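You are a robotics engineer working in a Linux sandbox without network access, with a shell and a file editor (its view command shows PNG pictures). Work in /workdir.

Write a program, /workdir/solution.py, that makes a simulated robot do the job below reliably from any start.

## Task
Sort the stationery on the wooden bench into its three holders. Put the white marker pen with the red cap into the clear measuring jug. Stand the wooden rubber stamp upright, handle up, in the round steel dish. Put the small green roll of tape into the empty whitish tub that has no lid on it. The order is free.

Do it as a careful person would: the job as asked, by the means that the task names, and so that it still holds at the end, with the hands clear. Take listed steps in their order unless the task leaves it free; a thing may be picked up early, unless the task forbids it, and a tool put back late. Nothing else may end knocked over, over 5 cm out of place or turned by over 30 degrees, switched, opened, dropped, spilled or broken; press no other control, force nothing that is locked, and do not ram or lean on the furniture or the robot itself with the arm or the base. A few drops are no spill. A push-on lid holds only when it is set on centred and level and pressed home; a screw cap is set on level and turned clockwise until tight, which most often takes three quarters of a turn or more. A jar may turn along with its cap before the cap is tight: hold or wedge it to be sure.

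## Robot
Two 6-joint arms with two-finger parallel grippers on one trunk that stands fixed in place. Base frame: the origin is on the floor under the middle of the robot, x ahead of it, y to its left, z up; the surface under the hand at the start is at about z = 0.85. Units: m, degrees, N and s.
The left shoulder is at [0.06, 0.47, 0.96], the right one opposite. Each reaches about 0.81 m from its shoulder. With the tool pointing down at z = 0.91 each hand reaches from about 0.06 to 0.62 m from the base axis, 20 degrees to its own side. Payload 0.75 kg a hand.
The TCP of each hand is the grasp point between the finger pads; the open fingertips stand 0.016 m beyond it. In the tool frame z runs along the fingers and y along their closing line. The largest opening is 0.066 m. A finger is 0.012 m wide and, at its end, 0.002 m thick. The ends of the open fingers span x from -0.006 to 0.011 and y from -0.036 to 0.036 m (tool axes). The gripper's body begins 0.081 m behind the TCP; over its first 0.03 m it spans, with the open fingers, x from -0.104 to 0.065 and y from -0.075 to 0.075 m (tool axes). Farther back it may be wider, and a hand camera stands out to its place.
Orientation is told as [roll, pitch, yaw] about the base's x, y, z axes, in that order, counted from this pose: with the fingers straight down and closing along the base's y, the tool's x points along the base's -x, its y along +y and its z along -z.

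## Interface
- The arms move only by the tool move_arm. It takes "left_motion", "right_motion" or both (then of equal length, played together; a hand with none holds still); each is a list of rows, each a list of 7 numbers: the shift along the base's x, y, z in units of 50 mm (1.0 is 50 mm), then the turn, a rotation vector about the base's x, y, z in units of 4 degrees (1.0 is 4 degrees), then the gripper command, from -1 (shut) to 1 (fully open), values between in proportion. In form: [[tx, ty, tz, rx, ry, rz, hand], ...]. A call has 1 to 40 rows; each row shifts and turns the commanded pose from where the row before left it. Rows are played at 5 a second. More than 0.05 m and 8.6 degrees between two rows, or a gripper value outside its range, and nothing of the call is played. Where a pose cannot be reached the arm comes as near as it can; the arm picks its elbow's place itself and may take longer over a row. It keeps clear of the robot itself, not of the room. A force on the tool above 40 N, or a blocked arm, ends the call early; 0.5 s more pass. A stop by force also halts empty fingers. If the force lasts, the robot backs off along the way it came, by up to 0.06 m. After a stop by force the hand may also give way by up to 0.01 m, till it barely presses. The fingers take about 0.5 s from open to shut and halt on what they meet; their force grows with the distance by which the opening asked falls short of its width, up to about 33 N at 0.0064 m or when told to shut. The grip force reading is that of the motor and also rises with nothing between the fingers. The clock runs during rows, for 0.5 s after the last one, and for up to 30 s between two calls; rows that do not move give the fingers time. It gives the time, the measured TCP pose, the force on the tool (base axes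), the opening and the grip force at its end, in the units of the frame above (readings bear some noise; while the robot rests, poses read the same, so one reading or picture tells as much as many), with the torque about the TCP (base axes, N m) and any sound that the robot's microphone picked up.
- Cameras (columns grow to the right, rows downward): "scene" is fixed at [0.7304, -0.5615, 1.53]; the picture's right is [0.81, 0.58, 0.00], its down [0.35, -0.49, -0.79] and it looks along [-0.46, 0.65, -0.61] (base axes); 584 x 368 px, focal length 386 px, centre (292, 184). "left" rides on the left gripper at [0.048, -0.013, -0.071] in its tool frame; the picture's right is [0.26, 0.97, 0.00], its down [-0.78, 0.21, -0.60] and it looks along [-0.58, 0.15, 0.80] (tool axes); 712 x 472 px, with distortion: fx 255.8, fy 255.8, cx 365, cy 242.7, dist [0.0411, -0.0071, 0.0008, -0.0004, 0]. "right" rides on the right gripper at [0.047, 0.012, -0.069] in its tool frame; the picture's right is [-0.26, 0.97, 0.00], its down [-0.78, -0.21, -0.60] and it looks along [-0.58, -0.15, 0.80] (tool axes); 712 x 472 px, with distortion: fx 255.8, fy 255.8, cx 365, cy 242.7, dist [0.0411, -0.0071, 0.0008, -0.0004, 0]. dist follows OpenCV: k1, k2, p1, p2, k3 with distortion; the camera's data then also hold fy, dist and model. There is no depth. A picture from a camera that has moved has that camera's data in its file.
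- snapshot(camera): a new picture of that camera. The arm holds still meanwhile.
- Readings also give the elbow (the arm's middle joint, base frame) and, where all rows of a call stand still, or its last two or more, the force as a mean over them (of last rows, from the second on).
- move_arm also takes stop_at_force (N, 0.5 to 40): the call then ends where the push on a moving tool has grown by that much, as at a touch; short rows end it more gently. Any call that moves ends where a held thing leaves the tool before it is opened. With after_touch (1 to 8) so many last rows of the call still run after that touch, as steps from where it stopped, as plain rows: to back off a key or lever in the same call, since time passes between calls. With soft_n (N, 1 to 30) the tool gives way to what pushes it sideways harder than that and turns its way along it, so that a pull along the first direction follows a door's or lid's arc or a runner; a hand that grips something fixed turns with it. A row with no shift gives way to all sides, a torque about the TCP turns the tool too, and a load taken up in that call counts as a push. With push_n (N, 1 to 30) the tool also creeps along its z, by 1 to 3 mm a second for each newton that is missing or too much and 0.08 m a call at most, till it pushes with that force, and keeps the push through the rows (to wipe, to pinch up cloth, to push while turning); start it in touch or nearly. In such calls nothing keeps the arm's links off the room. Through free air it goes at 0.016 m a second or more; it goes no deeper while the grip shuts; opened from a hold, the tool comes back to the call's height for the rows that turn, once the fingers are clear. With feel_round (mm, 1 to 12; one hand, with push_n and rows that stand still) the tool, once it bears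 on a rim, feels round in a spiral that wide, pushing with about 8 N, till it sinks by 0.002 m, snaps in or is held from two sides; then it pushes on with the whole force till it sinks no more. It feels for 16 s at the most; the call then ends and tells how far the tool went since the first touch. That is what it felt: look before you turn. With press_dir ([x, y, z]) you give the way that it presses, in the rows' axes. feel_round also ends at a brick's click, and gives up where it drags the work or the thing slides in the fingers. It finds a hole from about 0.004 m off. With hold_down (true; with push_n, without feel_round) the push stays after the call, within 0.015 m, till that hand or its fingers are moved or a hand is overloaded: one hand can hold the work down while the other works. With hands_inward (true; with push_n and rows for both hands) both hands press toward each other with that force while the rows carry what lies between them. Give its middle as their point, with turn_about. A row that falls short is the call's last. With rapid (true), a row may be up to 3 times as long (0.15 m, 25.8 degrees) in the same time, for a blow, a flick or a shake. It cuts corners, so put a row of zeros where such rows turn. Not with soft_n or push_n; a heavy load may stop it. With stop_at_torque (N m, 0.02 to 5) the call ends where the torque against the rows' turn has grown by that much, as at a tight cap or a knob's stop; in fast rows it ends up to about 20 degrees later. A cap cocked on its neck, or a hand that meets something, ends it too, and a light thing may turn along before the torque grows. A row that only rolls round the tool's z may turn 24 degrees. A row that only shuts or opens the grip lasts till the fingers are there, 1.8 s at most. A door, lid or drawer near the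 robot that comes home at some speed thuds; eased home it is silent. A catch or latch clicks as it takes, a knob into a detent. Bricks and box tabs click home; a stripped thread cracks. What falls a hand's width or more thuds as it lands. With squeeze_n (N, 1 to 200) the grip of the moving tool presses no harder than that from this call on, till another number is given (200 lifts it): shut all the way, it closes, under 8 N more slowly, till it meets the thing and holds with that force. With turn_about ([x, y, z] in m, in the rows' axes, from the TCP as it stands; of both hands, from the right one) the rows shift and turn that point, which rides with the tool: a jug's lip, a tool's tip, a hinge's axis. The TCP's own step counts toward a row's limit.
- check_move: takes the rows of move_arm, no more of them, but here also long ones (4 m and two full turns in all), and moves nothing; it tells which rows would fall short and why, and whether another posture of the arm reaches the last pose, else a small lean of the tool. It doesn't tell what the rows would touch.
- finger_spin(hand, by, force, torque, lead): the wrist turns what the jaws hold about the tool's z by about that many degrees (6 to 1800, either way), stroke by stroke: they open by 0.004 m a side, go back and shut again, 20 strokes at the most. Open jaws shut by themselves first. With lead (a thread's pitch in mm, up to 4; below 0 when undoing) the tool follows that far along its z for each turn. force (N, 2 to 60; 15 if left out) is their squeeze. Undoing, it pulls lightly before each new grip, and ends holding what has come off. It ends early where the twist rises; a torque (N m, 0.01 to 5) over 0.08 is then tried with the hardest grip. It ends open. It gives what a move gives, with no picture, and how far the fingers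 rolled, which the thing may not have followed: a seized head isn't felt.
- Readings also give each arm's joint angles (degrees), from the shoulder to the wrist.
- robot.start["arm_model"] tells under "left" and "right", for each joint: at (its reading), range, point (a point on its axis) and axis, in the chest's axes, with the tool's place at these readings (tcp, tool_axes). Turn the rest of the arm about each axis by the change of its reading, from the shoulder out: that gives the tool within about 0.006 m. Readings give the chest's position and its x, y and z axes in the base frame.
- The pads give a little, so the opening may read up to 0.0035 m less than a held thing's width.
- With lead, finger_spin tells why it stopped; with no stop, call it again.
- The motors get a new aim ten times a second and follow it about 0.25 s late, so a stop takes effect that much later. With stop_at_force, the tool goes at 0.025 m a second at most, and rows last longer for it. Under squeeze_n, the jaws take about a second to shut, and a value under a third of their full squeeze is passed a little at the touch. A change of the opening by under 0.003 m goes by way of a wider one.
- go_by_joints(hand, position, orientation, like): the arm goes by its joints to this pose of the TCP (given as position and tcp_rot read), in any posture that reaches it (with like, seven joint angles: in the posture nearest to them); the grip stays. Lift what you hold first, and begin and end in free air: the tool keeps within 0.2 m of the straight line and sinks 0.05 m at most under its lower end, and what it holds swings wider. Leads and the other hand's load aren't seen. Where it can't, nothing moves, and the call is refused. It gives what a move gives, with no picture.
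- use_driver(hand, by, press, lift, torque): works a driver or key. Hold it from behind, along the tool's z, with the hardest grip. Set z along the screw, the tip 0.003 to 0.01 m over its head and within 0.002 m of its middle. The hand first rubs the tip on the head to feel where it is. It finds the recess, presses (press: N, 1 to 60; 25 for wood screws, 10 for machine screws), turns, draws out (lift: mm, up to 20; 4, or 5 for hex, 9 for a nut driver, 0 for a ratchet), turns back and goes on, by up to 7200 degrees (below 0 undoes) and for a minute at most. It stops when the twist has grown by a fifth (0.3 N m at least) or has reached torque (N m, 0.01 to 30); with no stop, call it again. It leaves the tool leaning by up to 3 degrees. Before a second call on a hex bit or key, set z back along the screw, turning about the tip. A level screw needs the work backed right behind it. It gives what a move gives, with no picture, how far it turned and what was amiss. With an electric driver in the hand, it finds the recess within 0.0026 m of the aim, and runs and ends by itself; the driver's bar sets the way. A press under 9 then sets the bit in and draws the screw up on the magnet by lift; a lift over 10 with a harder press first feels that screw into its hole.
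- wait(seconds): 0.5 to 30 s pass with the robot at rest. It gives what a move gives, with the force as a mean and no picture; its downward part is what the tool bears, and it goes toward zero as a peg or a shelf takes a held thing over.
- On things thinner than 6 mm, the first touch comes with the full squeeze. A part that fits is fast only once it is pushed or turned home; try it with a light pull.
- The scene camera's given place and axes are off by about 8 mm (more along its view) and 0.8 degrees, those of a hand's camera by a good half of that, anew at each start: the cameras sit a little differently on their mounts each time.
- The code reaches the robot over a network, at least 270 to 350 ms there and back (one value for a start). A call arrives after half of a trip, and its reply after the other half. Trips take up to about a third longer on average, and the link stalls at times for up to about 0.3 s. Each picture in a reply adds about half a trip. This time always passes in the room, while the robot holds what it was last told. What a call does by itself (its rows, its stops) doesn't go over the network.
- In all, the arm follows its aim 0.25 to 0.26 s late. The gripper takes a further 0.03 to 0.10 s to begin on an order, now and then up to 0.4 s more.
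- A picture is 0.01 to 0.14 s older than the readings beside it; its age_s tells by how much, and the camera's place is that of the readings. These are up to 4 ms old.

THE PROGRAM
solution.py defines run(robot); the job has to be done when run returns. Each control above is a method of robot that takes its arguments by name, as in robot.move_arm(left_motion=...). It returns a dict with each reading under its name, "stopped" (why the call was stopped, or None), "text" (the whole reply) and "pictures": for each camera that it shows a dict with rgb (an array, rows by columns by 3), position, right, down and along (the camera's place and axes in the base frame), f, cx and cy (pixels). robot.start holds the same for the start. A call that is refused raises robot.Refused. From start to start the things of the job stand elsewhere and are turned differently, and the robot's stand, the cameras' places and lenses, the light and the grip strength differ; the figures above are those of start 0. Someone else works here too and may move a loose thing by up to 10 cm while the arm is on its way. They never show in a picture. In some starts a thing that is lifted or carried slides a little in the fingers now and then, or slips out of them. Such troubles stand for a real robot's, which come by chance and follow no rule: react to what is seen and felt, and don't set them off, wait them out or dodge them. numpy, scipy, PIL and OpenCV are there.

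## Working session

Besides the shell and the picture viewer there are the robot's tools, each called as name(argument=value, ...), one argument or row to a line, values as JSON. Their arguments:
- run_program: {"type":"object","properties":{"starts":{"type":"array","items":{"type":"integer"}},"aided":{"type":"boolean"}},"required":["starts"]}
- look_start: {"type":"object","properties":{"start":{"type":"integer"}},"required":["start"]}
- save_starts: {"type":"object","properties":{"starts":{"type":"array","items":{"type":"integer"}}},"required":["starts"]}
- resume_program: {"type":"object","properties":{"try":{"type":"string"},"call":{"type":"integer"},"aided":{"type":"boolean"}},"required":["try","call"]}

Start 0 reads:
time: 0.0
left_position: [0.3012, 0.4698, 1.1787]
left_tcp_rot: [0.1, 0.3, 0.1]
left_contact_force: [0.4, -0.2, 0.1]
left_moment: [0.02, 0.06, -0.01]
left_gripper_width: 0.0661
left_grasp_force: 0.2
left_joint angles: [0.1, -17.9, 0.0, 85.4, -0.1, 112.8, 0.1]
left_elbow: [0.0251, 0.47, 1.264]
right_position: [0.2593, -0.13, 1.1817]
right_tcp_rot: [-0.5, 0.3, 0.0]
right_contact_force: [0.5, 0.6, 1.0]
right_moment: [0.0, -0.01, 0.02]
right_gripper_width: 0.0661
right_grasp_force: 0.1
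right_joint angles: [59.6, 14.9, 0.0, 45.8, 0.0, 119.9, 59.6]
right_elbow: [0.1278, -0.354, 1.235]
chest position: [-0.0, -0.0, 0.9599]
chest axes: [[1.0, -0.0002, 0.0], [0.0002, 1.0, 0.0], [0.0, 0.0, 1.0]]
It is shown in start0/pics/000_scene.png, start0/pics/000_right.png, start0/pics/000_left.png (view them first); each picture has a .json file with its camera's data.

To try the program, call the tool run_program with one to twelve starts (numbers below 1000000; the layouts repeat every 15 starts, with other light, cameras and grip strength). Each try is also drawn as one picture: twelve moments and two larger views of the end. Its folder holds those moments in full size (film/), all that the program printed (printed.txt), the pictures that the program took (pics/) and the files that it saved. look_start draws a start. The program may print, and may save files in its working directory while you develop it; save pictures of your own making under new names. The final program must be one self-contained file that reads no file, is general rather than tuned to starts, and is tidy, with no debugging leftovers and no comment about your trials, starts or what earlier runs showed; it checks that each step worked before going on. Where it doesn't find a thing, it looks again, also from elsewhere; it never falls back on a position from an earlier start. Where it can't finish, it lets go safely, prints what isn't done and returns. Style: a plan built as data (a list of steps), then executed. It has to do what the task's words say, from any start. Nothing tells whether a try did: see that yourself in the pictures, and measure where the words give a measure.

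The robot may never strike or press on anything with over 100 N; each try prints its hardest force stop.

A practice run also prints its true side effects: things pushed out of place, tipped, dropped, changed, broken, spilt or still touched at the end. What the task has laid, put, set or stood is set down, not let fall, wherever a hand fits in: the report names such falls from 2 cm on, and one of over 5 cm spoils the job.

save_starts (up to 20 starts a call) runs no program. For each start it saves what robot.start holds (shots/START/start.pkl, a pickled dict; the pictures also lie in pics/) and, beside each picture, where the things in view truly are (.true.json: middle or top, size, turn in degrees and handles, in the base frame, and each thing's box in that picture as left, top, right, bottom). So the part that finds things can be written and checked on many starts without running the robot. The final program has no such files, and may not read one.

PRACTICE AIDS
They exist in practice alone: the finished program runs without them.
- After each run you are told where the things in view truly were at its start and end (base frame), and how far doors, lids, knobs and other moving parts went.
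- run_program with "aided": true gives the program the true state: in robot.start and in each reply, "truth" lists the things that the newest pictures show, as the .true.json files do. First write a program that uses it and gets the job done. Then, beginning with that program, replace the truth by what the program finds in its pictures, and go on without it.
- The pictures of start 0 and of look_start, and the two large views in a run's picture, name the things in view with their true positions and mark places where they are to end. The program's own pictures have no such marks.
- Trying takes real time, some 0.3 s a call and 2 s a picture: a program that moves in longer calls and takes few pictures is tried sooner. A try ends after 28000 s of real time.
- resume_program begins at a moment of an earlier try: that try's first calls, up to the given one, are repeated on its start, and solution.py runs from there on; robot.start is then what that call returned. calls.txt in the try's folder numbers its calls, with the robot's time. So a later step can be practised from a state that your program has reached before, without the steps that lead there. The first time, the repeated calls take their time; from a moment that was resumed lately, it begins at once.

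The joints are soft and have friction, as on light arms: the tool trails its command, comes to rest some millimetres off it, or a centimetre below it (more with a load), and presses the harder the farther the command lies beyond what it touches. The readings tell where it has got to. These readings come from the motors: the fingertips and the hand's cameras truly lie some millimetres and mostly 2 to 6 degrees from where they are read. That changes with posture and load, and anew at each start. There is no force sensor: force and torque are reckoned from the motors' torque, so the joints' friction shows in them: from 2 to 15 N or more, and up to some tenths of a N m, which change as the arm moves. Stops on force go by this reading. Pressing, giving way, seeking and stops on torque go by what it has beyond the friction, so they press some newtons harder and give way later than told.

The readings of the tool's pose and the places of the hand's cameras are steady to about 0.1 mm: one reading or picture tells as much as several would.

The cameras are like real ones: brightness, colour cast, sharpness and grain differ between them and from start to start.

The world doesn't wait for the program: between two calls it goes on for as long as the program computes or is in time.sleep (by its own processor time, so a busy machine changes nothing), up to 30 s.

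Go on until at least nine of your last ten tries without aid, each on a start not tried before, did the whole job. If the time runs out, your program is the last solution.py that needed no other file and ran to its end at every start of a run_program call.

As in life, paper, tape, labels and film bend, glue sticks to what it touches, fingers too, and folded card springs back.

```bash
cd /workdir; ls -laR . | head -50; cat start0/pics/*.json; nproc; free -g; python3 -V; pip list 2>/dev/null
```

```text
.:
total 16
drwxr-xr-x  4 agent agent 4096 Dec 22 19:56 .
drwxr-xr-x 22 root  root  4096 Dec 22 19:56 ..
drwxr-xr-x  2 agent agent 4096 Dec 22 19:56 pics
drwxr-xr-x  3 agent agent 4096 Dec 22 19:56 start0

./pics:
total 8
drwxr-xr-x 2 agent agent 4096 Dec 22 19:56 .
drwxr-xr-x 4 agent agent 4096 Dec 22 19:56 ..

./start0:
total 12
drwxr-xr-x 3 agent agent 4096 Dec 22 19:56 .
drwxr-xr-x 4 agent agent 4096 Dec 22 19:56 ..
drwxr-xr-x 2 agent agent 4096 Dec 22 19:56 pics

./start0/pics:
total 1340
drwxr-xr-x 2 agent agent   4096 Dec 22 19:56 .
drwxr-xr-x 3 agent agent   4096 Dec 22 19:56 ..
-rw-r--r-- 1 agent agent    277 Jan  1  1970 000_left.json
-rw-r--r-- 1 agent agent 464741 Jan  1  1970 000_left.png
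-rw-r--r-- 1 agent agent    277 Jan  1  1970 000_right.json
-rw-r--r-- 1 agent agent 502224 Jan  1  1970 000_right.png
-rw-r--r-- 1 agent agent    194 Jan  1  1970 000_scene.json
-rw-r--r-- 1 agent agent 378646 Jan  1  1970 000_scene.png
{"position": [0.2527, 0.4562, 1.2498], "right": [-0.2592, 0.9658, 0.0022], "down": [0.7776, 0.2073, 0.5935], "along": [0.5727, 0.1556, -0.8048], "f": 255.8, "cx": 365.0, "cy": 242.7, "fy": 255.8, "dist": [0.0411, -0.0071, 0.0008, -0.0004, 0], "model": "radial", "age_s": 0.036}{"position": [0.2131, -0.1168, 1.2507], "right": [0.2546, 0.967, -0.01], "down": [0.7789, -0.1989, 0.5948], "along": [0.5731, -0.1592, -0.8038], "f": 255.8, "cx": 365.0, "cy": 242.7, "fy": 255.8, "dist": [0.0411, -0.0071, 0.0008, -0.0004, 0], "model": "radial", "age_s": 0.046}{"position": [0.7304, -0.5615, 1.53], "right": [0.8149, 0.5796, 0.0], "down": [0.352, -0.495, -0.7944], "along": [-0.4604, 0.6474, -0.6074], "f": 386.2, "cx": 292.0, "cy": 184.0, "age_s": 0.047}2
               total        used        free      shared  buff/cache   available
Mem:               3           0           3           0           0           3
Swap:              0           0           0
Python 3.13.15
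```

View /workdir/start0/pics/000_scene.png

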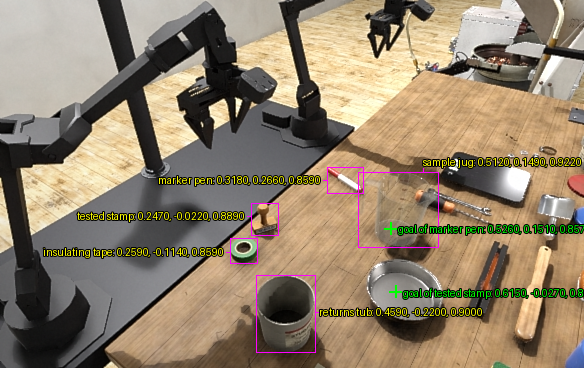

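View /workdir/start0/pics/000_right.png

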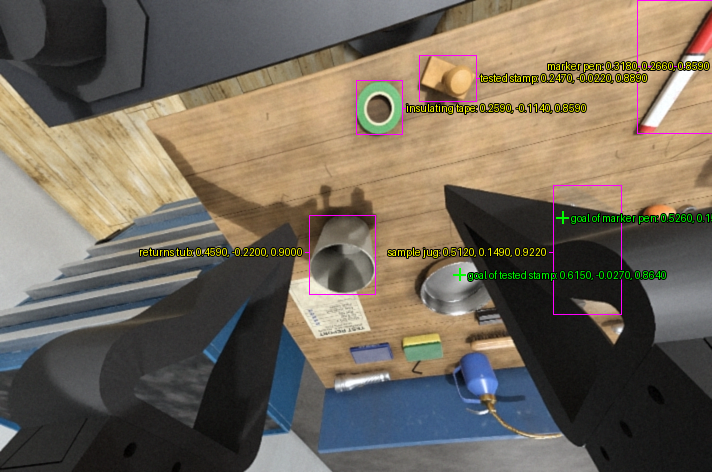

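View /workdir/start0/pics/000_left.png

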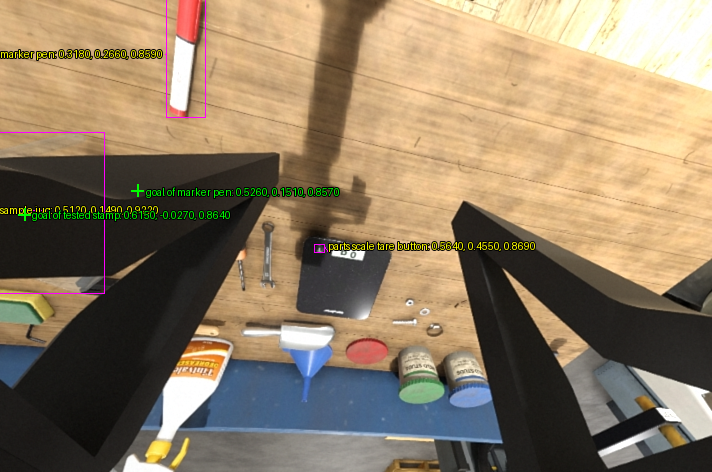

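save_starts(
  starts=[0,1,2,3,4,5,6,7,8,9,10,11,12,13,14,15,16,17,18,19],
)

```text
shots/0: start.pkl, pics/000_scene.true.json, pics/000_right.true.json, pics/000_left.true.json
shots/1: start.pkl, pics/000_scene.true.json, pics/000_right.true.json, pics/000_left.true.json
shots/2: start.pkl, pics/000_scene.true.json, pics/000_right.true.json, pics/000_left.true.json
shots/3: start.pkl, pics/000_scene.true.json, pics/000_right.true.json, pics/000_left.true.json
shots/4: start.pkl, pics/000_scene.true.json, pics/000_right.true.json, pics/000_left.true.json
shots/5: start.pkl, pics/000_scene.true.json, pics/000_right.true.json, pics/000_left.true.json
shots/6: start.pkl, pics/000_scene.true.json, pics/000_right.true.json, pics/000_left.true.json
shots/7: start.pkl, pics/000_scene.true.json, pics/000_right.true.json, pics/000_left.true.json
shots/8: start.pkl, pics/000_scene.true.json, pics/000_right.true.json, pics/000_left.true.json
shots/9: start.pkl, pics/000_scene.true.json, pics/000_right.true.json, pics/000_left.true.json
shots/10: start.pkl, pics/000_scene.true.json, pics/000_right.true.json, pics/000_left.true.json
shots/11: start.pkl, pics/000_scene.true.json, pics/000_right.true.json, pics/000_left.true.json
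shots/12: start.pkl, pics/000_scene.true.json, pics/000_right.true.json, pics/000_left.true.json
shots/13: start.pkl, pics/000_scene.true.json, pics/000_right.true.json, pics/000_left.true.json
shots/14: start.pkl, pics/000_scene.true.json, pics/000_right.true.json, pics/000_left.true.json
shots/15: start.pkl, pics/000_scene.true.json, pics/000_right.true.json, pics/000_left.true.json
shots/16: start.pkl, pics/000_scene.true.json, pics/000_right.true.json, pics/000_left.true.json
shots/17: start.pkl, pics/000_scene.true.json, pics/000_right.true.json, pics/000_left.true.json
shots/18: start.pkl, pics/000_scene.true.json, pics/000_right.true.json, pics/000_left.true.json
shots/19: start.pkl, pics/000_scene.true.json, pics/000_right.true.json, pics/000_left.true.json
```

```bash
cd /workdir; ls -R shots/0; cat shots/0/pics/000_scene.true.json; echo; python3 -c "
import pickle, numpy as np, cv2, scipy, PIL
print(np.__version__, cv2.__version__, scipy.__version__, PIL.__version__)
s=pickle.load(open('shots/0/start.pkl','rb'))
for k,v in s.items():
    if k=='pictures':
        for c,p in v.items(): print(c,{a:(b.shape if a=='rgb' else b) for a,b in p.items()})
    else: print(k,repr(v))
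"; python3 -c "import pkgutil; print([m.name for m in pkgutil.iter_modules() if 'site-packages' in str(m.module_finder)])"; which gcc g++ cc
```

```text
shots/0:
pics
start.pkl

shots/0/pics:
000_left.json
000_left.png
000_left.true.json
000_right.json
000_right.png
000_right.true.json
000_scene.json
000_scene.png
000_scene.true.json
{"time_s": 0.0, "things": [{"name": "marker pen", "centre": [0.318, 0.266, 0.859], "size": [0.135, 0.02, 0.018], "yaw": 164.0, "tilt": 0, "foot_top_z": [0.85, 0.868], "box": [327, 167, 363, 193]}, {"name": "sample jug", "centre": [0.512, 0.149, 0.922], "size": [0.173, 0.12, 0.145], "yaw": -172.0, "tilt": 0, "foot_top_z": [0.85, 0.995], "handles": [[0.432, 0.137, 0.93]], "box": [358, 172, 438, 247]}, {"name": "tested stamp", "centre": [0.247, -0.022, 0.889], "size": [0.062, 0.03, 0.078], "yaw": 58.0, "tilt": 0, "foot_top_z": [0.85, 0.928], "box": [251, 203, 278, 235]}, {"name": "parts dish", "top": [0.615, -0.027, 0.864], "size": [0.094, 0.094], "yaw": 169.0}, {"name": "insulating tape", "centre": [0.259, -0.114, 0.859], "size": [0.062, 0.062, 0.019], "yaw": -106.0, "tilt": 0, "foot_top_z": [0.85, 0.869], "box": [230, 238, 257, 263]}, {"name": "returns tub", "centre": [0.459, -0.22, 0.9], "size": [0.106, 0.103, 0.1], "yaw": 97.0, "tilt": 0, "foot_top_z": [0.85, 0.95], "box": [256, 275, 315, 352]}, {"name": "parts scale tare button", "centre": [0.564, 0.455, 0.869], "handles": [[0.564, 0.455, 0.871]], "moves": "slides", "axis": [0.0, 0.0, -1.0], "now": -0.0, "shut_open": [0.0, 0.002]}]}
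2.3.5 4.12.0 1.16.1 12.3.0
stopped None
text 'time: 0.0\nleft_position: [0.3012, 0.4698, 1.1787]\nleft_tcp_rot: [0.1, 0.3, 0.1]\nleft_contact_force: [0.4, -0.2, 0.1]\nleft_moment: [0.02, 0.06, -0.01]\nleft_gripper_width: 0.0661\nleft_grasp_force: 0.2\nleft_joint angles: [0.1, -17.9, 0.0, 85.4, -0.1, 112.8, 0.1]\nleft_elbow: [0.0251, 0.47, 1.264]\nright_position: [0.2593, -0.13, 1.1817]\nright_tcp_rot: [-0.5, 0.3, 0.0]\nright_contact_force: [0.5, 0.6, 1.0]\nright_moment: [0.0, -0.01, 0.02]\nright_gripper_width: 0.0661\nright_grasp_force: 0.1\nright_joint angles: [59.6, 14.9, 0.0, 45.8, 0.0, 119.9, 59.6]\nright_elbow: [0.1278, -0.354, 1.235]\nchest position: [-0.0, -0.0, 0.9599]\nchest axes: [[1.0, -0.0002, 0.0], [0.0002, 1.0, 0.0], [0.0, 0.0, 1.0]]'
time 0.0
left_position [0.3012, 0.4698, 1.1787]
left_tcp_rot [0.1, 0.3, 0.1]
left_contact_force [0.4, -0.2, 0.1]
left_moment [0.02, 0.06, -0.01]
left_gripper_width 0.0661
left_grasp_force 0.2
left_joint angles [0.1, -17.9, 0.0, 85.4, -0.1, 112.8, 0.1]
left_elbow [0.0251, 0.47, 1.264]
right_position [0.2593, -0.13, 1.1817]
right_tcp_rot [-0.5, 0.3, 0.0]
right_contact_force [0.5, 0.6, 1.0]
right_moment [0.0, -0.01, 0.02]
right_gripper_width 0.0661
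right_grasp_force 0.1
right_joint angles [59.6, 14.9, 0.0, 45.8, 0.0, 119.9, 59.6]
right_elbow [0.1278, -0.354, 1.235]
chest position [-0.0, -0.0, 0.9599]
chest axes [[1.0, -0.0002, 0.0], [0.0002, 1.0, 0.0], [0.0, 0.0, 1.0]]
scene {'position': array([ 0.7304, -0.5615,  1.53  ]), 'right': array([0.8149, 0.5796, 0.    ]), 'down': array([ 0.352 , -0.495 , -0.7944]), 'along': array([-0.4604,  0.6474, -0.6074]), 'f': 386.2, 'cx': 292.0, 'cy': 184.0, 'age_s': 0.047, 'rgb': (368, 584, 3)}
right {'position': array([ 0.2131, -0.1168,  1.2507]), 'right': array([ 0.2546,  0.967 , -0.01  ]), 'down': array([ 0.7789, -0.1989,  0.5948]), 'along': array([ 0.5731, -0.1592, -0.8038]), 'f': 255.8, 'cx': 365.0, 'cy': 242.7, 'fy': 255.8, 'dist': array([ 0.0411, -0.0071,  0.0008, -0.0004,  0.    ]), 'model': 'radial', 'age_s': 0.046, 'rgb': (472, 712, 3)}
left {'position': array([0.2527, 0.4562, 1.2498]), 'right': array([-0.2592,  0.9658,  0.0022]), 'down': array([0.7776, 0.2073, 0.5935]), 'along': array([ 0.5727,  0.1556, -0.8048]), 'f': 255.8, 'cx': 365.0, 'cy': 242.7, 'fy': 255.8, 'dist': array([ 0.0411, -0.0071,  0.0008, -0.0004,  0.    ]), 'model': 'radial', 'age_s': 0.036, 'rgb': (472, 712, 3)}
arm_model {'left': {'at': [0.08, -17.86, 0.0, 85.39, -0.09, 112.77, 0.13], 'range': [[-175.0, 175.0], [-104.0, 70.0], [0.0, 0.0], [2.0, 178.0], [-175.0, 175.0], [-105.0, 126.0], [-175.0, 175.0]], 'point': [[0.06, 0.47, -0.0481], [0.06, 0.47, 0.0], [0.06, 0.47, 0.0], [0.0247, 0.47, 0.3038], [0.2095, 0.4698, 0.3803], [0.3019, 0.4697, 0.4185], [0.3013, 0.4698, 0.3137]], 'axis': [[0.0, 0.0, -1.0], [0.0013, 1.0, 0.0], [0.0, 0.0, 0.0], [0.0013, 1.0, 0.0], [-0.9241, 0.0012, -0.3823], [0.0007, 1.0, 0.0014], [0.0052, -0.0014, 1.0]], 'slides': [False, False, False, False, False, False, False], 'tcp': [0.3009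, 0.47, 0.2187], 'tool_axes': [[-1.0, -0.0023, 0.0044], [-0.0023, 1.0, 0.0014], [-0.0044, 0.0014, -1.0]]}, 'right': {'at': [59.63, 14.88, 0.0, 45.8, 0.02, 119.92, 59.6], 'range': [[-175.0, 175.0], [-104.0, 70.0], [0.0, 0.0], [2.0, 178.0], [-175.0, 175.0], [-105.0, 126.0], [-175.0, 175.0]], 'point': [[0.06, -0.47, -0.048], [0.06, -0.47, 0.0], [0.06, -0.47, 0.0], [0.1281, -0.3539, 0.2746], [0.2162, -0.2034, 0.3726], [0.2603, -0.1282, 0.4216], [0.2597, -0.1291, 0.3168]], 'axis': [[0.0, 0.0, 1.0], [-0.8628, 0.5056, 0.0], [0.0, 0.0, 0.0], [-0.8628, 0.5056, 0.0], [0.4408, 0.7522, 0.4897], [-0.8629, 0.5054, 0.0003], [-0.0056, -0.0089, -0.9999]], 'slides': [False, False, False, False, False, False, False], 'tcp': [0.2593, -0.13, 0.2218], 'tool_axes': [[-1.0, 0.0001, 0.0048], [0.0, 1.0, -0.0089], [-0.0048, -0.0089, -0.9999]]}}
['OpenGL', 'PIL', 'absl', 'etils', 'fsspec', 'glfw', 'importlib_resources', 'mujoco', 'numpy', 'scipy', 'typing_extensions', 'zipp']which: no gcc in (/usr/local/sbin:/usr/local/bin:/usr/sbin:/usr/bin:/sbin:/bin)
which: no g++ in (/usr/local/sbin:/usr/local/bin:/usr/sbin:/usr/bin:/sbin:/bin)
which: no cc in (/usr/local/sbin:/usr/local/bin:/usr/sbin:/usr/bin:/sbin:/bin)
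```

```bash
cd /workdir; mkdir -p tmp; cat > tmp/ov.py <<'E'
import pickle, numpy as np, cv2, json,sys
for s in range(20):
    st=pickle.load(open(f'shots/{s}/start.pkl','rb'))
    T={}
    for c in ['scene','left','right']:
        for t in json.load(open(f'shots/{s}/pics/000_{c}.true.json'))['things']:
            T.setdefault(t['name'],t)
    print(s, st['left_position'], st['right_position'], st['left_tcp_rot'], st['right_tcp_rot'], st['chest position'], st['pictures']['scene']['position'], st['pictures']['scene']['f'], st['pictures']['left']['f'],st['pictures']['right']['f'])
    for n,t in T.items():
        print('    ',n,t.get('centre',t.get('top')),t.get('size'),t.get('yaw'),t.get('tilt'),t.get('foot_top_z'),t.get('handles',''))
for k in range(3):
    ims=[cv2.imread(f'shots/{s}/pics/000_scene.png') for s in range(k*6,k*6+6)]
    for i,im in enumerate(ims): cv2.putText(im,str(k*6+i),(5,25),0,0.8,(0,0,255),2)
    cv2.imwrite(f'tmp/sc{k}.png',np.vstack([np.hstack(ims[i:i+3]) for i in (0,3)]))
E
python3 tmp/ov.py
```

```text
0 [0.3012, 0.4698, 1.1787] [0.2593, -0.13, 1.1817] [0.1, 0.3, 0.1] [-0.5, 0.3, 0.0] [-0.0, -0.0, 0.9599] [ 0.7304 -0.5615  1.53  ] 386.2 255.8 255.8
     marker pen [0.318, 0.266, 0.859] [0.135, 0.02, 0.018] 164.0 0 [0.85, 0.868] 
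     sample jug [0.512, 0.149, 0.922] [0.173, 0.12, 0.145] -172.0 0 [0.85, 0.995] [[0.432, 0.137, 0.93]]
     tested stamp [0.247, -0.022, 0.889] [0.062, 0.03, 0.078] 58.0 0 [0.85, 0.928] 
     parts dish [0.615, -0.027, 0.864] [0.094, 0.094] 169.0 None None 
     insulating tape [0.259, -0.114, 0.859] [0.062, 0.062, 0.019] -106.0 0 [0.85, 0.869] 
     returns tub [0.459, -0.22, 0.9] [0.106, 0.103, 0.1] 97.0 0 [0.85, 0.95] 
     parts scale tare button [0.564, 0.455, 0.869] None None None None [[0.564, 0.455, 0.871]]
1 [0.2611, 0.1275, 1.182] [0.2692, -0.1091, 1.1814] [0.5, 0.3, 0.0] [-0.6, 0.3, 0.0] [-0.0, -0.0001, 0.96] [1.0019 0.0944 1.7035] 397.1 255.8 255.8
     marker pen [0.396, 0.193, 0.859] [0.135, 0.02, 0.018] -89.0 0 [0.85, 0.868] 
     sample jug [0.656, 0.241, 0.922] [0.173, 0.12, 0.145] 163.0 0 [0.85, 0.995] [[0.579, 0.265, 0.93]]
     tested stamp [0.308, 0.051, 0.889] [0.062, 0.03, 0.078] -10.0 0 [0.85, 0.928] 
     parts dish [0.654, 0.045, 0.864] [0.094, 0.094] 169.0 None None 
     insulating tape [0.339, -0.124, 0.859] [0.062, 0.062, 0.019] -155.0 0 [0.85, 0.869] 
     returns tub [0.49, -0.234, 0.9] [0.106, 0.103, 0.1] -163.0 0 [0.85, 0.95] 
2 [0.3005, 0.4704, 1.1583] [0.3003, -0.4703, 1.1583] [0.0, 0.4, -0.1] [-0.1, 0.4, -0.1] [0.0, 0.0, 0.9599] [ 0.7486 -0.6294  1.6039] 446.9 255.8 255.8
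     marker pen [0.285, 0.151, 0.859] [0.135, 0.02, 0.018] -155.0 0 [0.85, 0.868] 
     sample jug [0.515, 0.19, 0.922] [0.173, 0.12, 0.145] 0.0 0 [0.85, 0.995] [[0.595, 0.19, 0.93]]
     tested stamp [0.441, -0.024, 0.889] [0.062, 0.03, 0.078] 56.0 0 [0.85, 0.928] 
     parts dish [0.568, 0.024, 0.864] [0.094, 0.094] 87.0 None None 
     insulating tape [0.264, -0.105, 0.859] [0.062, 0.062, 0.019] 114.0 0 [0.85, 0.869] 
     returns tub [0.516, -0.14, 0.9] [0.106, 0.103, 0.1] -170.0 0 [0.85, 0.95] 
     parts scale tare button [0.564, 0.455, 0.869] None None None None [[0.564, 0.455, 0.871]]
3 [0.3006, 0.4698, 1.158] [0.3005, -0.4706, 1.1585] [0.1, 0.4, 0.0] [-0.1, 0.3, 0.0] [0.0, 0.0001, 0.96] [ 0.6679 -0.6709  1.6313] 458.5 255.8 255.8
     marker pen [0.282, 0.278, 0.859] [0.135, 0.02, 0.018] 147.0 0 [0.85, 0.868] 
     sample jug [0.536, 0.161, 0.922] [0.173, 0.12, 0.145] -15.0 0 [0.85, 0.995] [[0.614, 0.141, 0.93]]
     tested stamp [0.36, 0.078, 0.889] [0.062, 0.03, 0.078] 84.0 0 [0.85, 0.928] 
     parts dish [0.623, -0.046, 0.864] [0.094, 0.094] -1.0 None None 
     insulating tape [0.253, -0.232, 0.859] [0.062, 0.062, 0.019] 26.0 0 [0.85, 0.869] 
     returns tub [0.436, -0.156, 0.9] [0.106, 0.103, 0.1] -121.0 0 [0.85, 0.95] 
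     parts scale tare button [0.564, 0.455, 0.869] None None None None [[0.564, 0.455, 0.871]]
4 [0.2651, 0.1194, 1.1818] [0.301, -0.4702, 1.1584] [0.5, 0.3, 0.0] [-0.1, 0.4, 0.2] [0.0002, -0.0001, 0.9603] [ 0.5777 -0.7587  1.5864] 467.2 255.8 255.8
     marker pen [0.308, 0.144, 0.859] [0.135, 0.02, 0.018] 97.0 0 [0.85, 0.868] 
     sample jug [0.579, 0.221, 0.922] [0.173, 0.12, 0.145] 79.0 0 [0.85, 0.995] [[0.594, 0.3, 0.93]]
     tested stamp [0.382, 0.133, 0.889] [0.062, 0.03, 0.078] -67.0 0 [0.85, 0.928] 
     parts dish [0.572, -0.006, 0.864] [0.094, 0.094] -87.0 None None 
     insulating tape [0.264, -0.177, 0.859] [0.062, 0.062, 0.019] 102.0 0 [0.85, 0.869] 
     returns tub [0.383, -0.214, 0.9] [0.106, 0.103, 0.1] -90.0 0 [0.85, 0.95] 
5 [0.2686, 0.1099, 1.1814] [0.2643, -0.1189, 1.1813] [0.6, 0.4, -0.1] [-0.6, 0.4, 0.1] [-0.0001, -0.0001, 0.96] [ 0.9807 -0.1277  1.6569] 389.4 255.8 255.8
     marker pen [0.242, 0.043, 0.859] [0.135, 0.02, 0.018] -124.0 0 [0.85, 0.868] 
     sample jug [0.539, 0.124, 0.922] [0.173, 0.12, 0.145] 10.0 0 [0.85, 0.995] [[0.619, 0.138, 0.93]]
     tested stamp [0.255, -0.062, 0.889] [0.062, 0.03, 0.078] -2.0 0 [0.85, 0.928] 
     parts dish [0.635, -0.073, 0.864] [0.094, 0.094] -180.0 None None 
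     insulating tape [0.415, -0.255, 0.859] [0.062, 0.062, 0.019] -130.0 0 [0.85, 0.869] 
     returns tub [0.428, -0.039, 0.9] [0.106, 0.103, 0.1] 92.0 0 [0.85, 0.95] 
6 [0.3126, 0.4243, 1.1828] [0.3004, -0.4699, 1.1583] [0.2, 0.5, 0.0] [0.1, 0.3, -0.2] [0.0001, -0.0, 0.9599] [ 1.1063 -0.356   1.7456] 413.8 255.8 255.8
     marker pen [0.32, 0.581, 0.859] [0.135, 0.02, 0.018] 86.0 0 [0.85, 0.868] 
     sample jug [0.599, 0.529, 0.922] [0.173, 0.12, 0.145] -167.0 0 [0.85, 0.995] [[0.521, 0.51, 0.93]]
     tested stamp [0.391, 0.296, 0.889] [0.062, 0.03, 0.078] 131.0 0 [0.85, 0.928] 
     parts dish [0.659, 0.358, 0.864] [0.094, 0.094] -4.0 None None 
     insulating tape [0.314, 0.106, 0.859] [0.062, 0.062, 0.019] -11.0 0 [0.85, 0.869] 
     returns tub [0.501, 0.069, 0.9] [0.106, 0.103, 0.1] 92.0 0 [0.85, 0.95] 
7 [0.29, 0.2045, 1.1821] [0.3007, -0.4701, 1.1583] [0.5, 0.3, 0.0] [-0.1, 0.4, 0.1] [0.0001, -0.0001, 0.9602] [ 0.9287 -0.4803  1.6098] 449.9 255.8 255.8
     marker pen [0.271, 0.205, 0.859] [0.135, 0.02, 0.018] 38.0 0 [0.85, 0.868] 
     sample jug [0.501, 0.282, 0.922] [0.173, 0.12, 0.145] 176.0 0 [0.85, 0.995] [[0.421, 0.287, 0.93]]
     tested stamp [0.232, 0.093, 0.889] [0.062, 0.03, 0.078] 9.0 0 [0.85, 0.928] 
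     parts dish [0.641, 0.083, 0.864] [0.094, 0.094] -179.0 None None 
     insulating tape [0.314, -0.125, 0.859] [0.062, 0.062, 0.019] 111.0 0 [0.85, 0.869] 
     returns tub [0.476, -0.152, 0.9] [0.106, 0.103, 0.1] 13.0 0 [0.85, 0.95] 
8 [0.3006, 0.4697, 1.1582] [0.2777, -0.2204, 1.2058] [0.0, 0.4, 0.1] [-0.5, 0.4, 0.0] [0.0002, 0.0002, 0.9599] [-0.044   0.5779  1.8183] 411.3 255.8 255.8
     marker pen [0.258, 0.092, 0.859] [0.135, 0.02, 0.018] -89.0 0 [0.85, 0.868] 
     sample jug [0.386, 0.168, 0.922] [0.173, 0.12, 0.145] 3.0 0 [0.85, 0.995] [[0.466, 0.172, 0.93]]
     tested stamp [0.225, -0.069, 0.889] [0.062, 0.03, 0.078] -31.0 0 [0.85, 0.928] 
     parts dish [0.509, -0.032, 0.864] [0.094, 0.094] -169.0 None None 
     insulating tape [0.271, -0.304, 0.859] [0.062, 0.062, 0.019] 158.0 0 [0.85, 0.869] 
     returns tub [0.445, -0.332, 0.9] [0.106, 0.103, 0.1] 64.0 0 [0.85, 0.95] 
     parts scale tare button [0.564, 0.405, 0.869] None None None None [[0.564, 0.405, 0.871]]
9 [0.3004, 0.4705, 1.1578] [0.2526, -0.1436, 1.1819] [0.0, 0.5, 0.0] [-0.5, 0.2, 0.0] [-0.0, 0.0, 0.96] [1.0514 0.0782 1.6237] 448.5 255.8 255.8
     marker pen [0.267, 0.221, 0.859] [0.135, 0.02, 0.018] 111.0 0 [0.85, 0.868] 
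     sample jug [0.434, 0.275, 0.922] [0.173, 0.12, 0.145] 90.0 0 [0.85, 0.995] [[0.434, 0.355, 0.93]]
     tested stamp [0.28, -0.029, 0.889] [0.062, 0.03, 0.078] 2.0 0 [0.85, 0.928] 
     parts dish [0.54, -0.035, 0.864] [0.094, 0.094] 21.0 None None 
     insulating tape [0.382, -0.194, 0.859] [0.062, 0.062, 0.019] 85.0 0 [0.85, 0.869] 
     returns tub [0.394, -0.326, 0.9] [0.106, 0.103, 0.1] 13.0 0 [0.85, 0.95] 
     parts scale tare button [0.564, 0.405, 0.869] None None None None [[0.564, 0.405, 0.871]]
     steel parts dish [0.54, -0.035, 0.871] [0.15, 0.146, 0.042] 21.0 0 [0.85, 0.892] 
10 [0.3004, 0.4702, 1.1773] [0.2683, -0.1113, 1.1818] [0.1, 0.4, 0.1] [-0.5, 0.3, 0.1] [-0.0, -0.0001, 0.96] [0.6625 0.6822 1.6686] 466.3 255.8 255.8
     marker pen [0.398, 0.214, 0.859] [0.135, 0.02, 0.018] -130.0 0 [0.85, 0.868] 
     sample jug [0.571, 0.16, 0.922] [0.173, 0.12, 0.145] -39.0 0 [0.85, 0.995] [[0.634, 0.11, 0.93]]
     tested stamp [0.442, -0.003, 0.889] [0.062, 0.03, 0.078] -59.0 0 [0.85, 0.928] 
     parts dish [0.576, -0.061, 0.864] [0.094, 0.094] -168.0 None None 
     insulating tape [0.266, -0.236, 0.859] [0.062, 0.062, 0.019] 80.0 0 [0.85, 0.869] 
     returns tub [0.433, -0.281, 0.9] [0.106, 0.103, 0.1] 122.0 0 [0.85, 0.95] 
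     parts scale tare button [0.564, 0.455, 0.869] None None None None [[0.564, 0.455, 0.871]]
     steel parts dish [0.576, -0.061, 0.871] [0.15, 0.146, 0.042] -168.0 0 [0.85, 0.892] 
11 [0.3006, 0.4704, 1.1783] [0.2953, -0.1965, 1.1819] [-0.1, 0.3, 0.1] [-0.5, 0.4, 0.0] [0.0, 0.0002, 0.9601] [1.1097 0.2069 1.6653] 505.5 255.8 255.8
     marker pen [0.348, 0.095, 0.859] [0.135, 0.02, 0.018] -90.0 0 [0.85, 0.868] 
     sample jug [0.603, 0.112, 0.922] [0.173, 0.12, 0.145] -2.0 0 [0.85, 0.995] [[0.683, 0.109, 0.93]]
     tested stamp [0.387, -0.056, 0.889] [0.062, 0.03, 0.078] 103.0 0 [0.85, 0.928] 
     parts dish [0.503, -0.061, 0.864] [0.094, 0.094] -175.0 None None 
     insulating tape [0.232, -0.316, 0.859] [0.062, 0.062, 0.019] 58.0 0 [0.85, 0.869] 
     returns tub [0.479, -0.212, 0.9] [0.106, 0.103, 0.1] -83.0 0 [0.85, 0.95] 
     steel parts dish [0.503, -0.061, 0.871] [0.15, 0.146, 0.042] -175.0 0 [0.85, 0.892] 
     parts scale tare button [0.564, 0.405, 0.869] None None None None [[0.564, 0.405, 0.871]]
12 [0.2729, 0.2262, 1.1819] [0.3005, -0.4701, 1.1582] [0.5, 0.4, 0.0] [-0.1, 0.4, 0.1] [-0.0001, -0.0001, 0.9601] [ 0.9631 -0.0347  1.8199] 424.3 255.8 255.8
     marker pen [0.369, 0.322, 0.859] [0.135, 0.02, 0.018] -30.0 0 [0.85, 0.868] 
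     sample jug [0.569, 0.338, 0.922] [0.173, 0.12, 0.145] -15.0 0 [0.85, 0.995] [[0.647, 0.318, 0.93]]
     tested stamp [0.341, 0.111, 0.889] [0.062, 0.03, 0.078] 6.0 0 [0.85, 0.928] 
     parts dish [0.71, 0.169, 0.864] [0.094, 0.094] 178.0 None None 
     insulating tape [0.42, -0.06, 0.859] [0.062, 0.062, 0.019] 159.0 0 [0.85, 0.869] 
     returns tub [0.555, -0.02, 0.9] [0.106, 0.103, 0.1] 68.0 0 [0.85, 0.95] 
13 [0.3004, 0.4704, 1.1762] [0.2606, -0.1275, 1.1821] [-0.1, 0.4, -0.1] [-0.4, 0.4, 0.1] [0.0, 0.0, 0.9599] [1.0727 0.4228 1.5579] 497.5 255.8 255.8
     marker pen [0.39, 0.211, 0.859] [0.135, 0.02, 0.018] 125.0 0 [0.85, 0.868] 
     sample jug [0.54, 0.159, 0.922] [0.173, 0.12, 0.145] 3.0 0 [0.85, 0.995] [[0.62, 0.164, 0.93]]
     tested stamp [0.403, -0.056, 0.889] [0.062, 0.03, 0.078] -55.0 0 [0.85, 0.928] 
     parts dish [0.59, -0.068, 0.864] [0.094, 0.094] -170.0 None None 
     insulating tape [0.365, -0.157, 0.859] [0.062, 0.062, 0.019] -66.0 0 [0.85, 0.869] 
     returns tub [0.494, -0.267, 0.9] [0.106, 0.103, 0.1] -112.0 0 [0.85, 0.95] 
     parts scale tare button [0.614, 0.405, 0.869] None None None None [[0.614, 0.405, 0.871]]
14 [0.2584, 0.133, 1.1816] [0.2673, -0.1131, 1.1817] [0.6, 0.3, -0.1] [-0.6, 0.3, 0.1] [0.0, 0.0001, 0.96] [0.8025 0.5112 1.5437] 436.2 255.8 255.8
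     marker pen [0.275, 0.107, 0.859] [0.135, 0.02, 0.018] 67.0 0 [0.85, 0.868] 
     sample jug [0.575, 0.211, 0.922] [0.173, 0.12, 0.145] 2.0 0 [0.85, 0.995] [[0.655, 0.214, 0.93]]
     tested stamp [0.376, 0.097, 0.889] [0.062, 0.03, 0.078] -114.0 0 [0.85, 0.928] 
     parts dish [0.521, 0.006, 0.864] [0.094, 0.094] -134.0 None None 
     insulating tape [0.26, -0.156, 0.859] [0.062, 0.062, 0.019] 96.0 0 [0.85, 0.869] 
     returns tub [0.42, -0.177, 0.9] [0.106, 0.103, 0.1] -5.0 0 [0.85, 0.95] 
     steel parts dish [0.521, 0.006, 0.871] [0.15, 0.146, 0.042] -134.0 0 [0.85, 0.892] 
15 [0.3006, 0.4701, 1.1586] [0.3003, -0.4706, 1.1582] [0.1, 0.3, 0.1] [-0.1, 0.4, 0.0] [0.0001, -0.0001, 0.9599] [-0.0509  0.5627  1.692 ] 405.5 255.8 255.8
     marker pen [0.318, 0.266, 0.859] [0.135, 0.02, 0.018] 164.0 0 [0.85, 0.868] 
     sample jug [0.512, 0.149, 0.922] [0.173, 0.12, 0.145] -172.0 0 [0.85, 0.995] [[0.432, 0.137, 0.93]]
     tested stamp [0.247, -0.022, 0.889] [0.062, 0.03, 0.078] 58.0 0 [0.85, 0.928] 
     parts dish [0.615, -0.027, 0.864] [0.094, 0.094] 169.0 None None 
     insulating tape [0.259, -0.114, 0.859] [0.062, 0.062, 0.019] -106.0 0 [0.85, 0.869] 
     returns tub [0.459, -0.22, 0.9] [0.106, 0.103, 0.1] 97.0 0 [0.85, 0.95] 
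     parts scale tare button [0.564, 0.455, 0.869] None None None None [[0.564, 0.455, 0.871]]
16 [0.257, 0.1356, 1.1819] [0.2638, -0.1214, 1.1812] [0.6, 0.3, 0.0] [-0.6, 0.3, 0.1] [-0.0002, -0.0001, 0.96] [0.8386 0.3184 1.7663] 412.3 255.8 255.8
     marker pen [0.396, 0.193, 0.859] [0.135, 0.02, 0.018] -89.0 0 [0.85, 0.868] 
     sample jug [0.656, 0.241, 0.922] [0.173, 0.12, 0.145] 163.0 0 [0.85, 0.995] [[0.579, 0.265, 0.93]]
     tested stamp [0.308, 0.051, 0.889] [0.062, 0.03, 0.078] -10.0 0 [0.85, 0.928] 
     parts dish [0.654, 0.045, 0.864] [0.094, 0.094] 169.0 None None 
     insulating tape [0.339, -0.124, 0.859] [0.062, 0.062, 0.019] -155.0 0 [0.85, 0.869] 
     returns tub [0.49, -0.234, 0.9] [0.106, 0.103, 0.1] -163.0 0 [0.85, 0.95] 
17 [0.2649, 0.1197, 1.1818] [0.3005, -0.4703, 1.1583] [0.6, 0.3, 0.1] [-0.1, 0.4, -0.1] [0.0001, 0.0001, 0.96] [1.3593 0.1374 1.6662] 505.5 255.8 255.8
     marker pen [0.285, 0.151, 0.859] [0.135, 0.02, 0.018] -155.0 0 [0.85, 0.868] 
     sample jug [0.515, 0.19, 0.922] [0.173, 0.12, 0.145] 0.0 0 [0.85, 0.995] [[0.595, 0.19, 0.93]]
     tested stamp [0.441, -0.024, 0.889] [0.062, 0.03, 0.078] 56.0 0 [0.85, 0.928] 
     parts dish [0.568, 0.024, 0.864] [0.094, 0.094] 87.0 None None 
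     insulating tape [0.264, -0.105, 0.859] [0.062, 0.062, 0.019] 114.0 0 [0.85, 0.869] 
     returns tub [0.516, -0.14, 0.9] [0.106, 0.103, 0.1] -170.0 0 [0.85, 0.95] 
18 [0.2599, 0.1301, 1.182] [0.3005, -0.4707, 1.1585] [0.6, 0.3, 0.0] [-0.1, 0.3, 0.0] [-0.0, 0.0001, 0.9601] [0.7507 0.6153 1.5395] 504.5 255.8 255.8
     marker pen [0.282, 0.278, 0.859] [0.135, 0.02, 0.018] 147.0 0 [0.85, 0.868] 
     sample jug [0.536, 0.161, 0.922] [0.173, 0.12, 0.145] -15.0 0 [0.85, 0.995] [[0.614, 0.141, 0.93]]
     tested stamp [0.36, 0.078, 0.889] [0.062, 0.03, 0.078] 84.0 0 [0.85, 0.928] 
     parts dish [0.623, -0.046, 0.864] [0.094, 0.094] -1.0 None None 
     insulating tape [0.253, -0.232, 0.859] [0.062, 0.062, 0.019] 26.0 0 [0.85, 0.869] 
     returns tub [0.436, -0.156, 0.9] [0.106, 0.103, 0.1] -121.0 0 [0.85, 0.95] 
19 [0.2652, 0.1193, 1.1816] [0.2618, -0.1253, 1.1819] [0.5, 0.3, 0.0] [-0.6, 0.3, 0.0] [0.0001, 0.0001, 0.96] [ 0.6201 -0.4687  1.6756] 387.9 255.8 255.8
     marker pen [0.308, 0.144, 0.859] [0.135, 0.02, 0.018] 97.0 0 [0.85, 0.868] 
     sample jug [0.579, 0.221, 0.922] [0.173, 0.12, 0.145] 79.0 0 [0.85, 0.995] [[0.594, 0.3, 0.93]]
     tested stamp [0.382, 0.133, 0.889] [0.062, 0.03, 0.078] -67.0 0 [0.85, 0.928] 
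     parts dish [0.572, -0.006, 0.864] [0.094, 0.094] -87.0 None None 
     insulating tape [0.264, -0.177, 0.859] [0.062, 0.062, 0.019] 102.0 0 [0.85, 0.869] 
     returns tub [0.383, -0.214, 0.9] [0.106, 0.103, 0.1] -91.0 0 [0.85, 0.95] 
```

View /workdir/tmp/sc0.png

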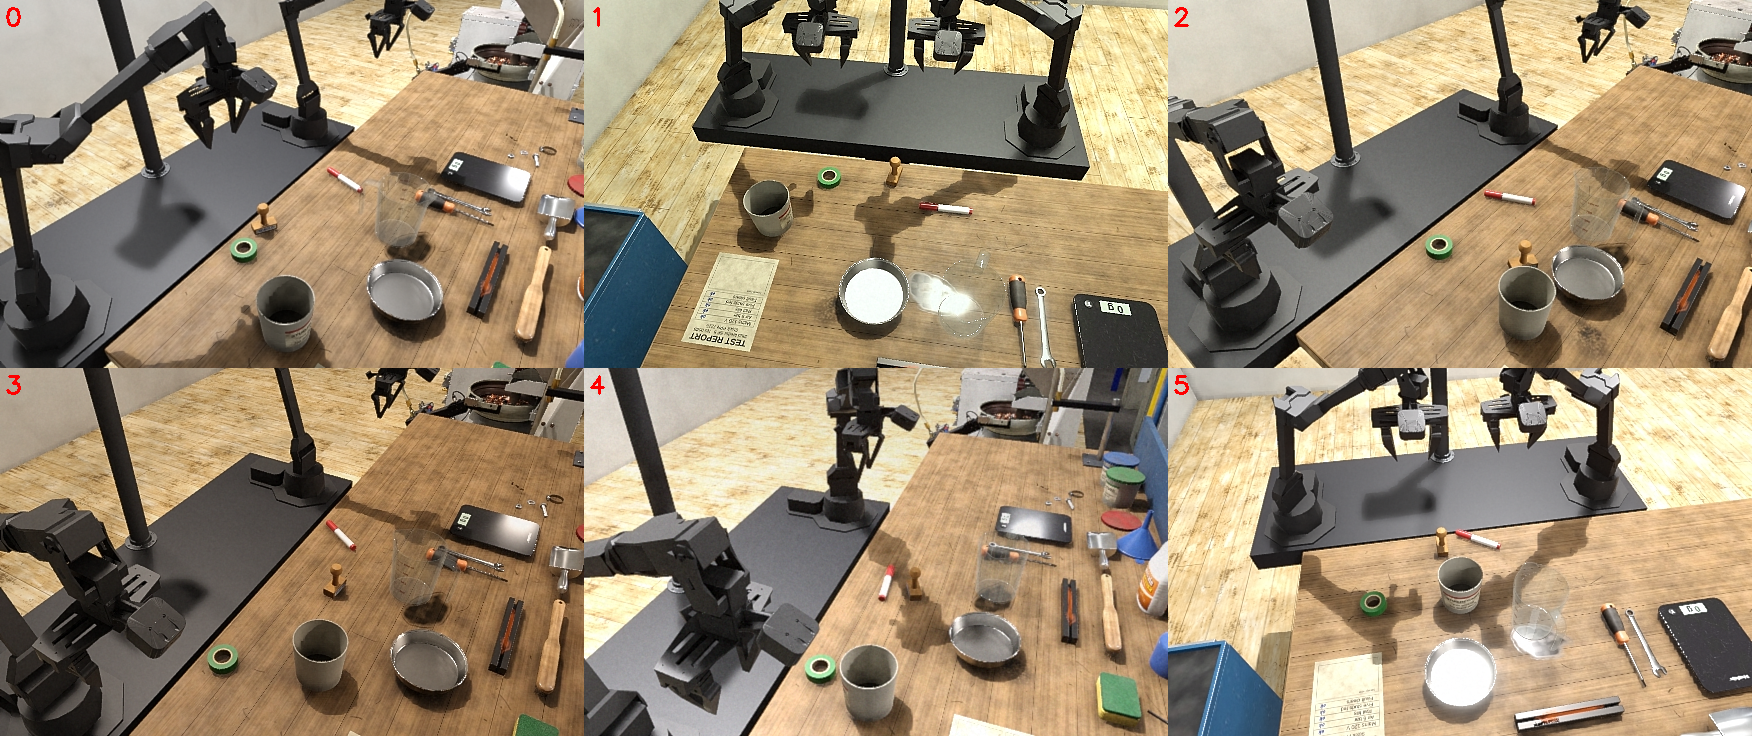

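View /workdir/tmp/sc1.png

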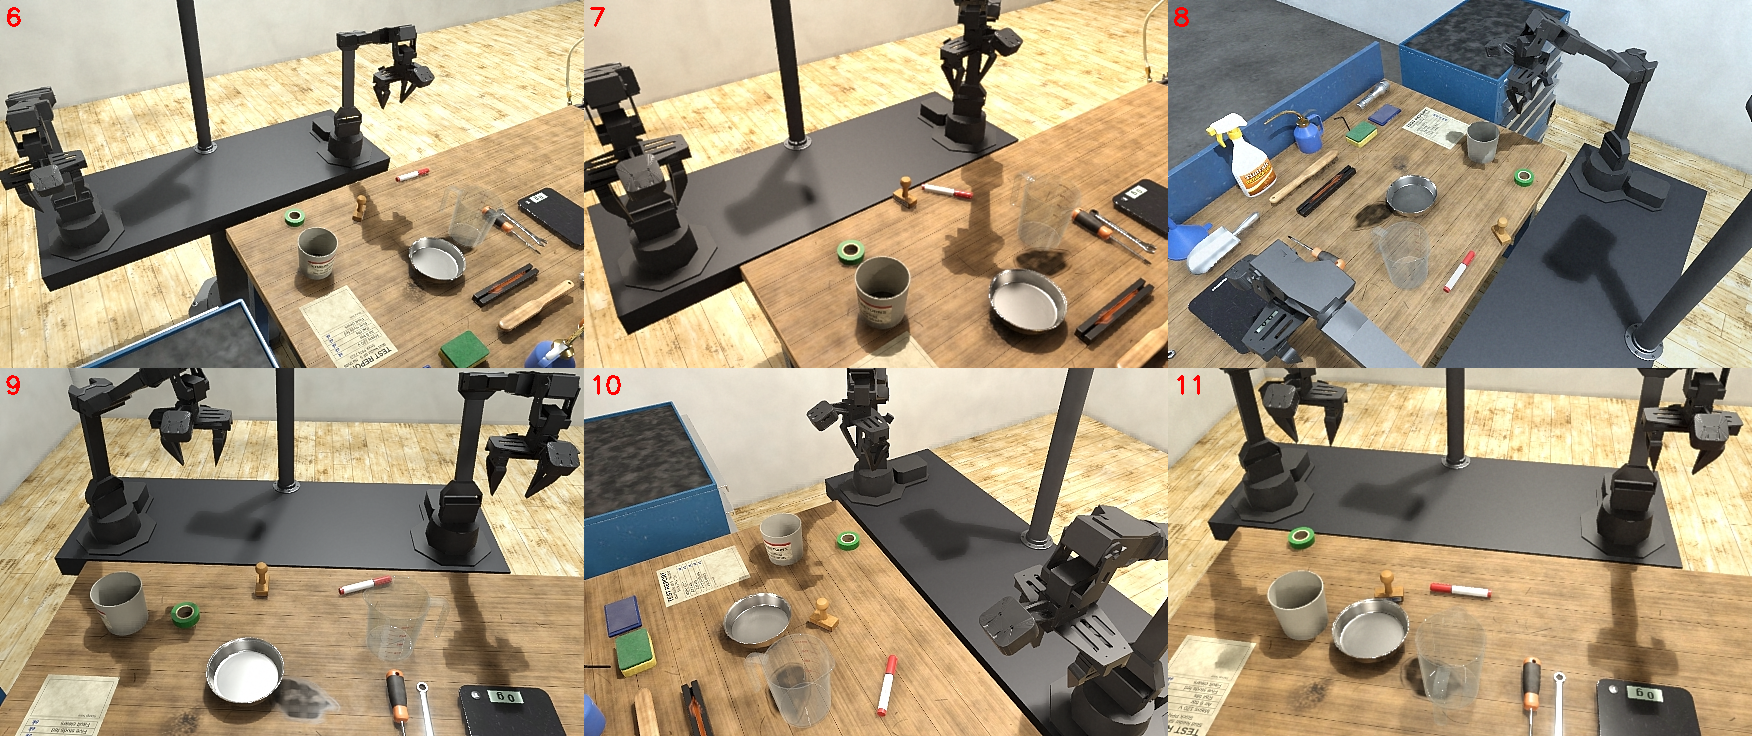

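View /workdir/tmp/sc2.png

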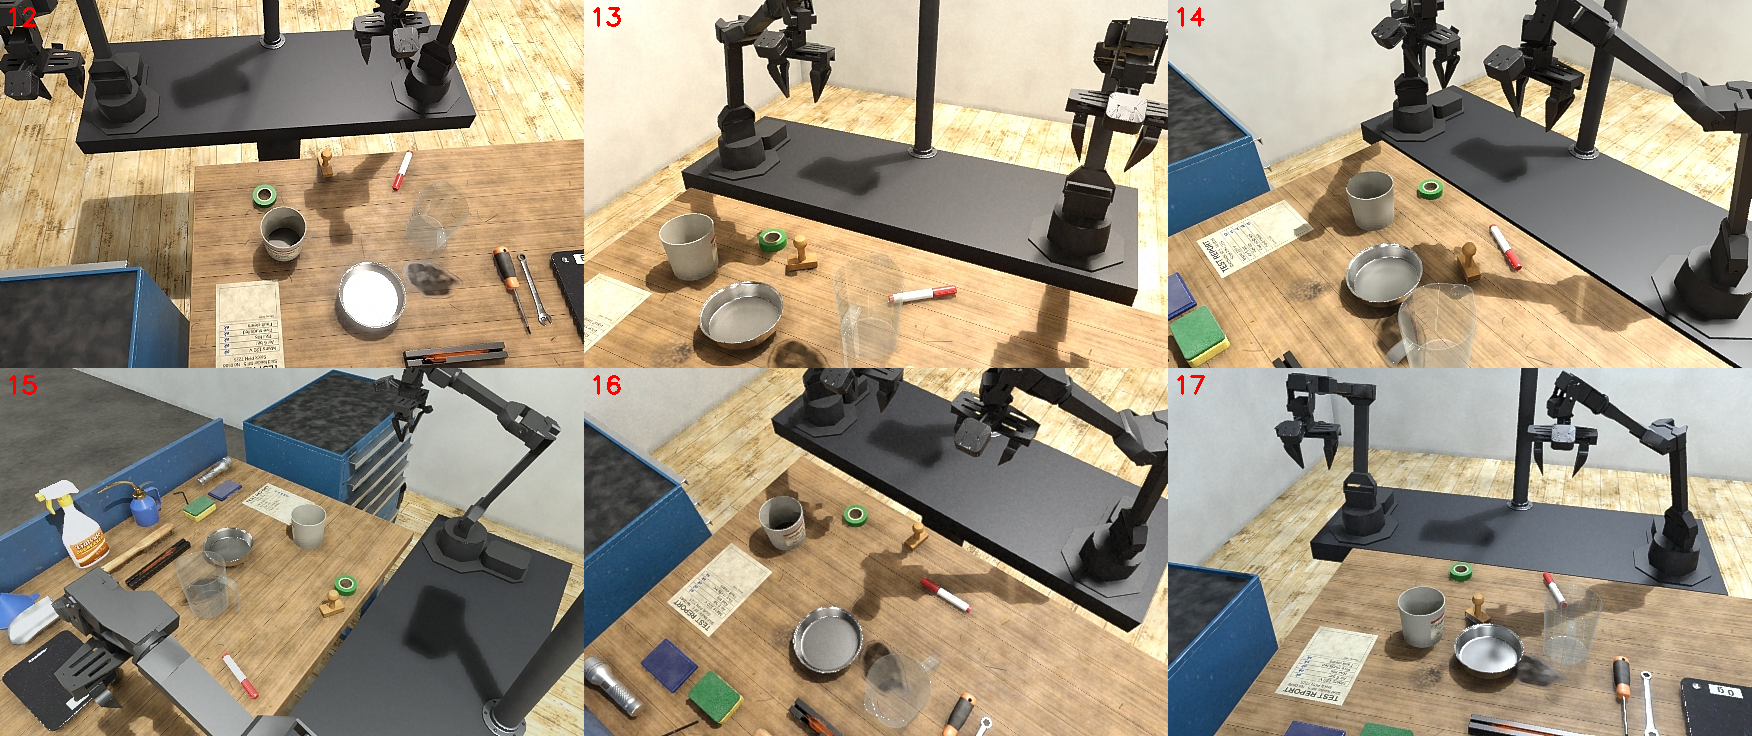

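```bash
cd /workdir; cat > tmp/ov2.py <<'E'
import numpy as np, cv2, json
ims=[cv2.imread(f'shots/{s}/pics/000_{c}.png') for s,c in [(1,'left'),(1,'right'),(14,'left'),(5,'left')]]
cv2.imwrite('tmp/h0.png',np.vstack([np.hstack(ims[i:i+2]) for i in (0,2)]))
out=[]
for s in [0,1,3,5,7,9,10,11,12,13,14,17]:
    im=cv2.imread(f'shots/{s}/pics/000_scene.png')
    for t in json.load(open(f'shots/{s}/pics/000_scene.true.json'))['things']:
        if t['name']=='sample jug':
            b=t['box'];c=((b[0]+b[2])/2,(b[1]+b[3])/2)
            out.append(cv2.resize(cv2.getRectSubPix(im,(130,130),c),None,fx=3,fy=3,interpolation=cv2.INTER_CUBIC))
cv2.imwrite('tmp/jug.png',np.vstack([np.hstack(out[i:i+4]) for i in (0,4,8)]))
E
python3 tmp/ov2.py
```

```text
(no output)
```

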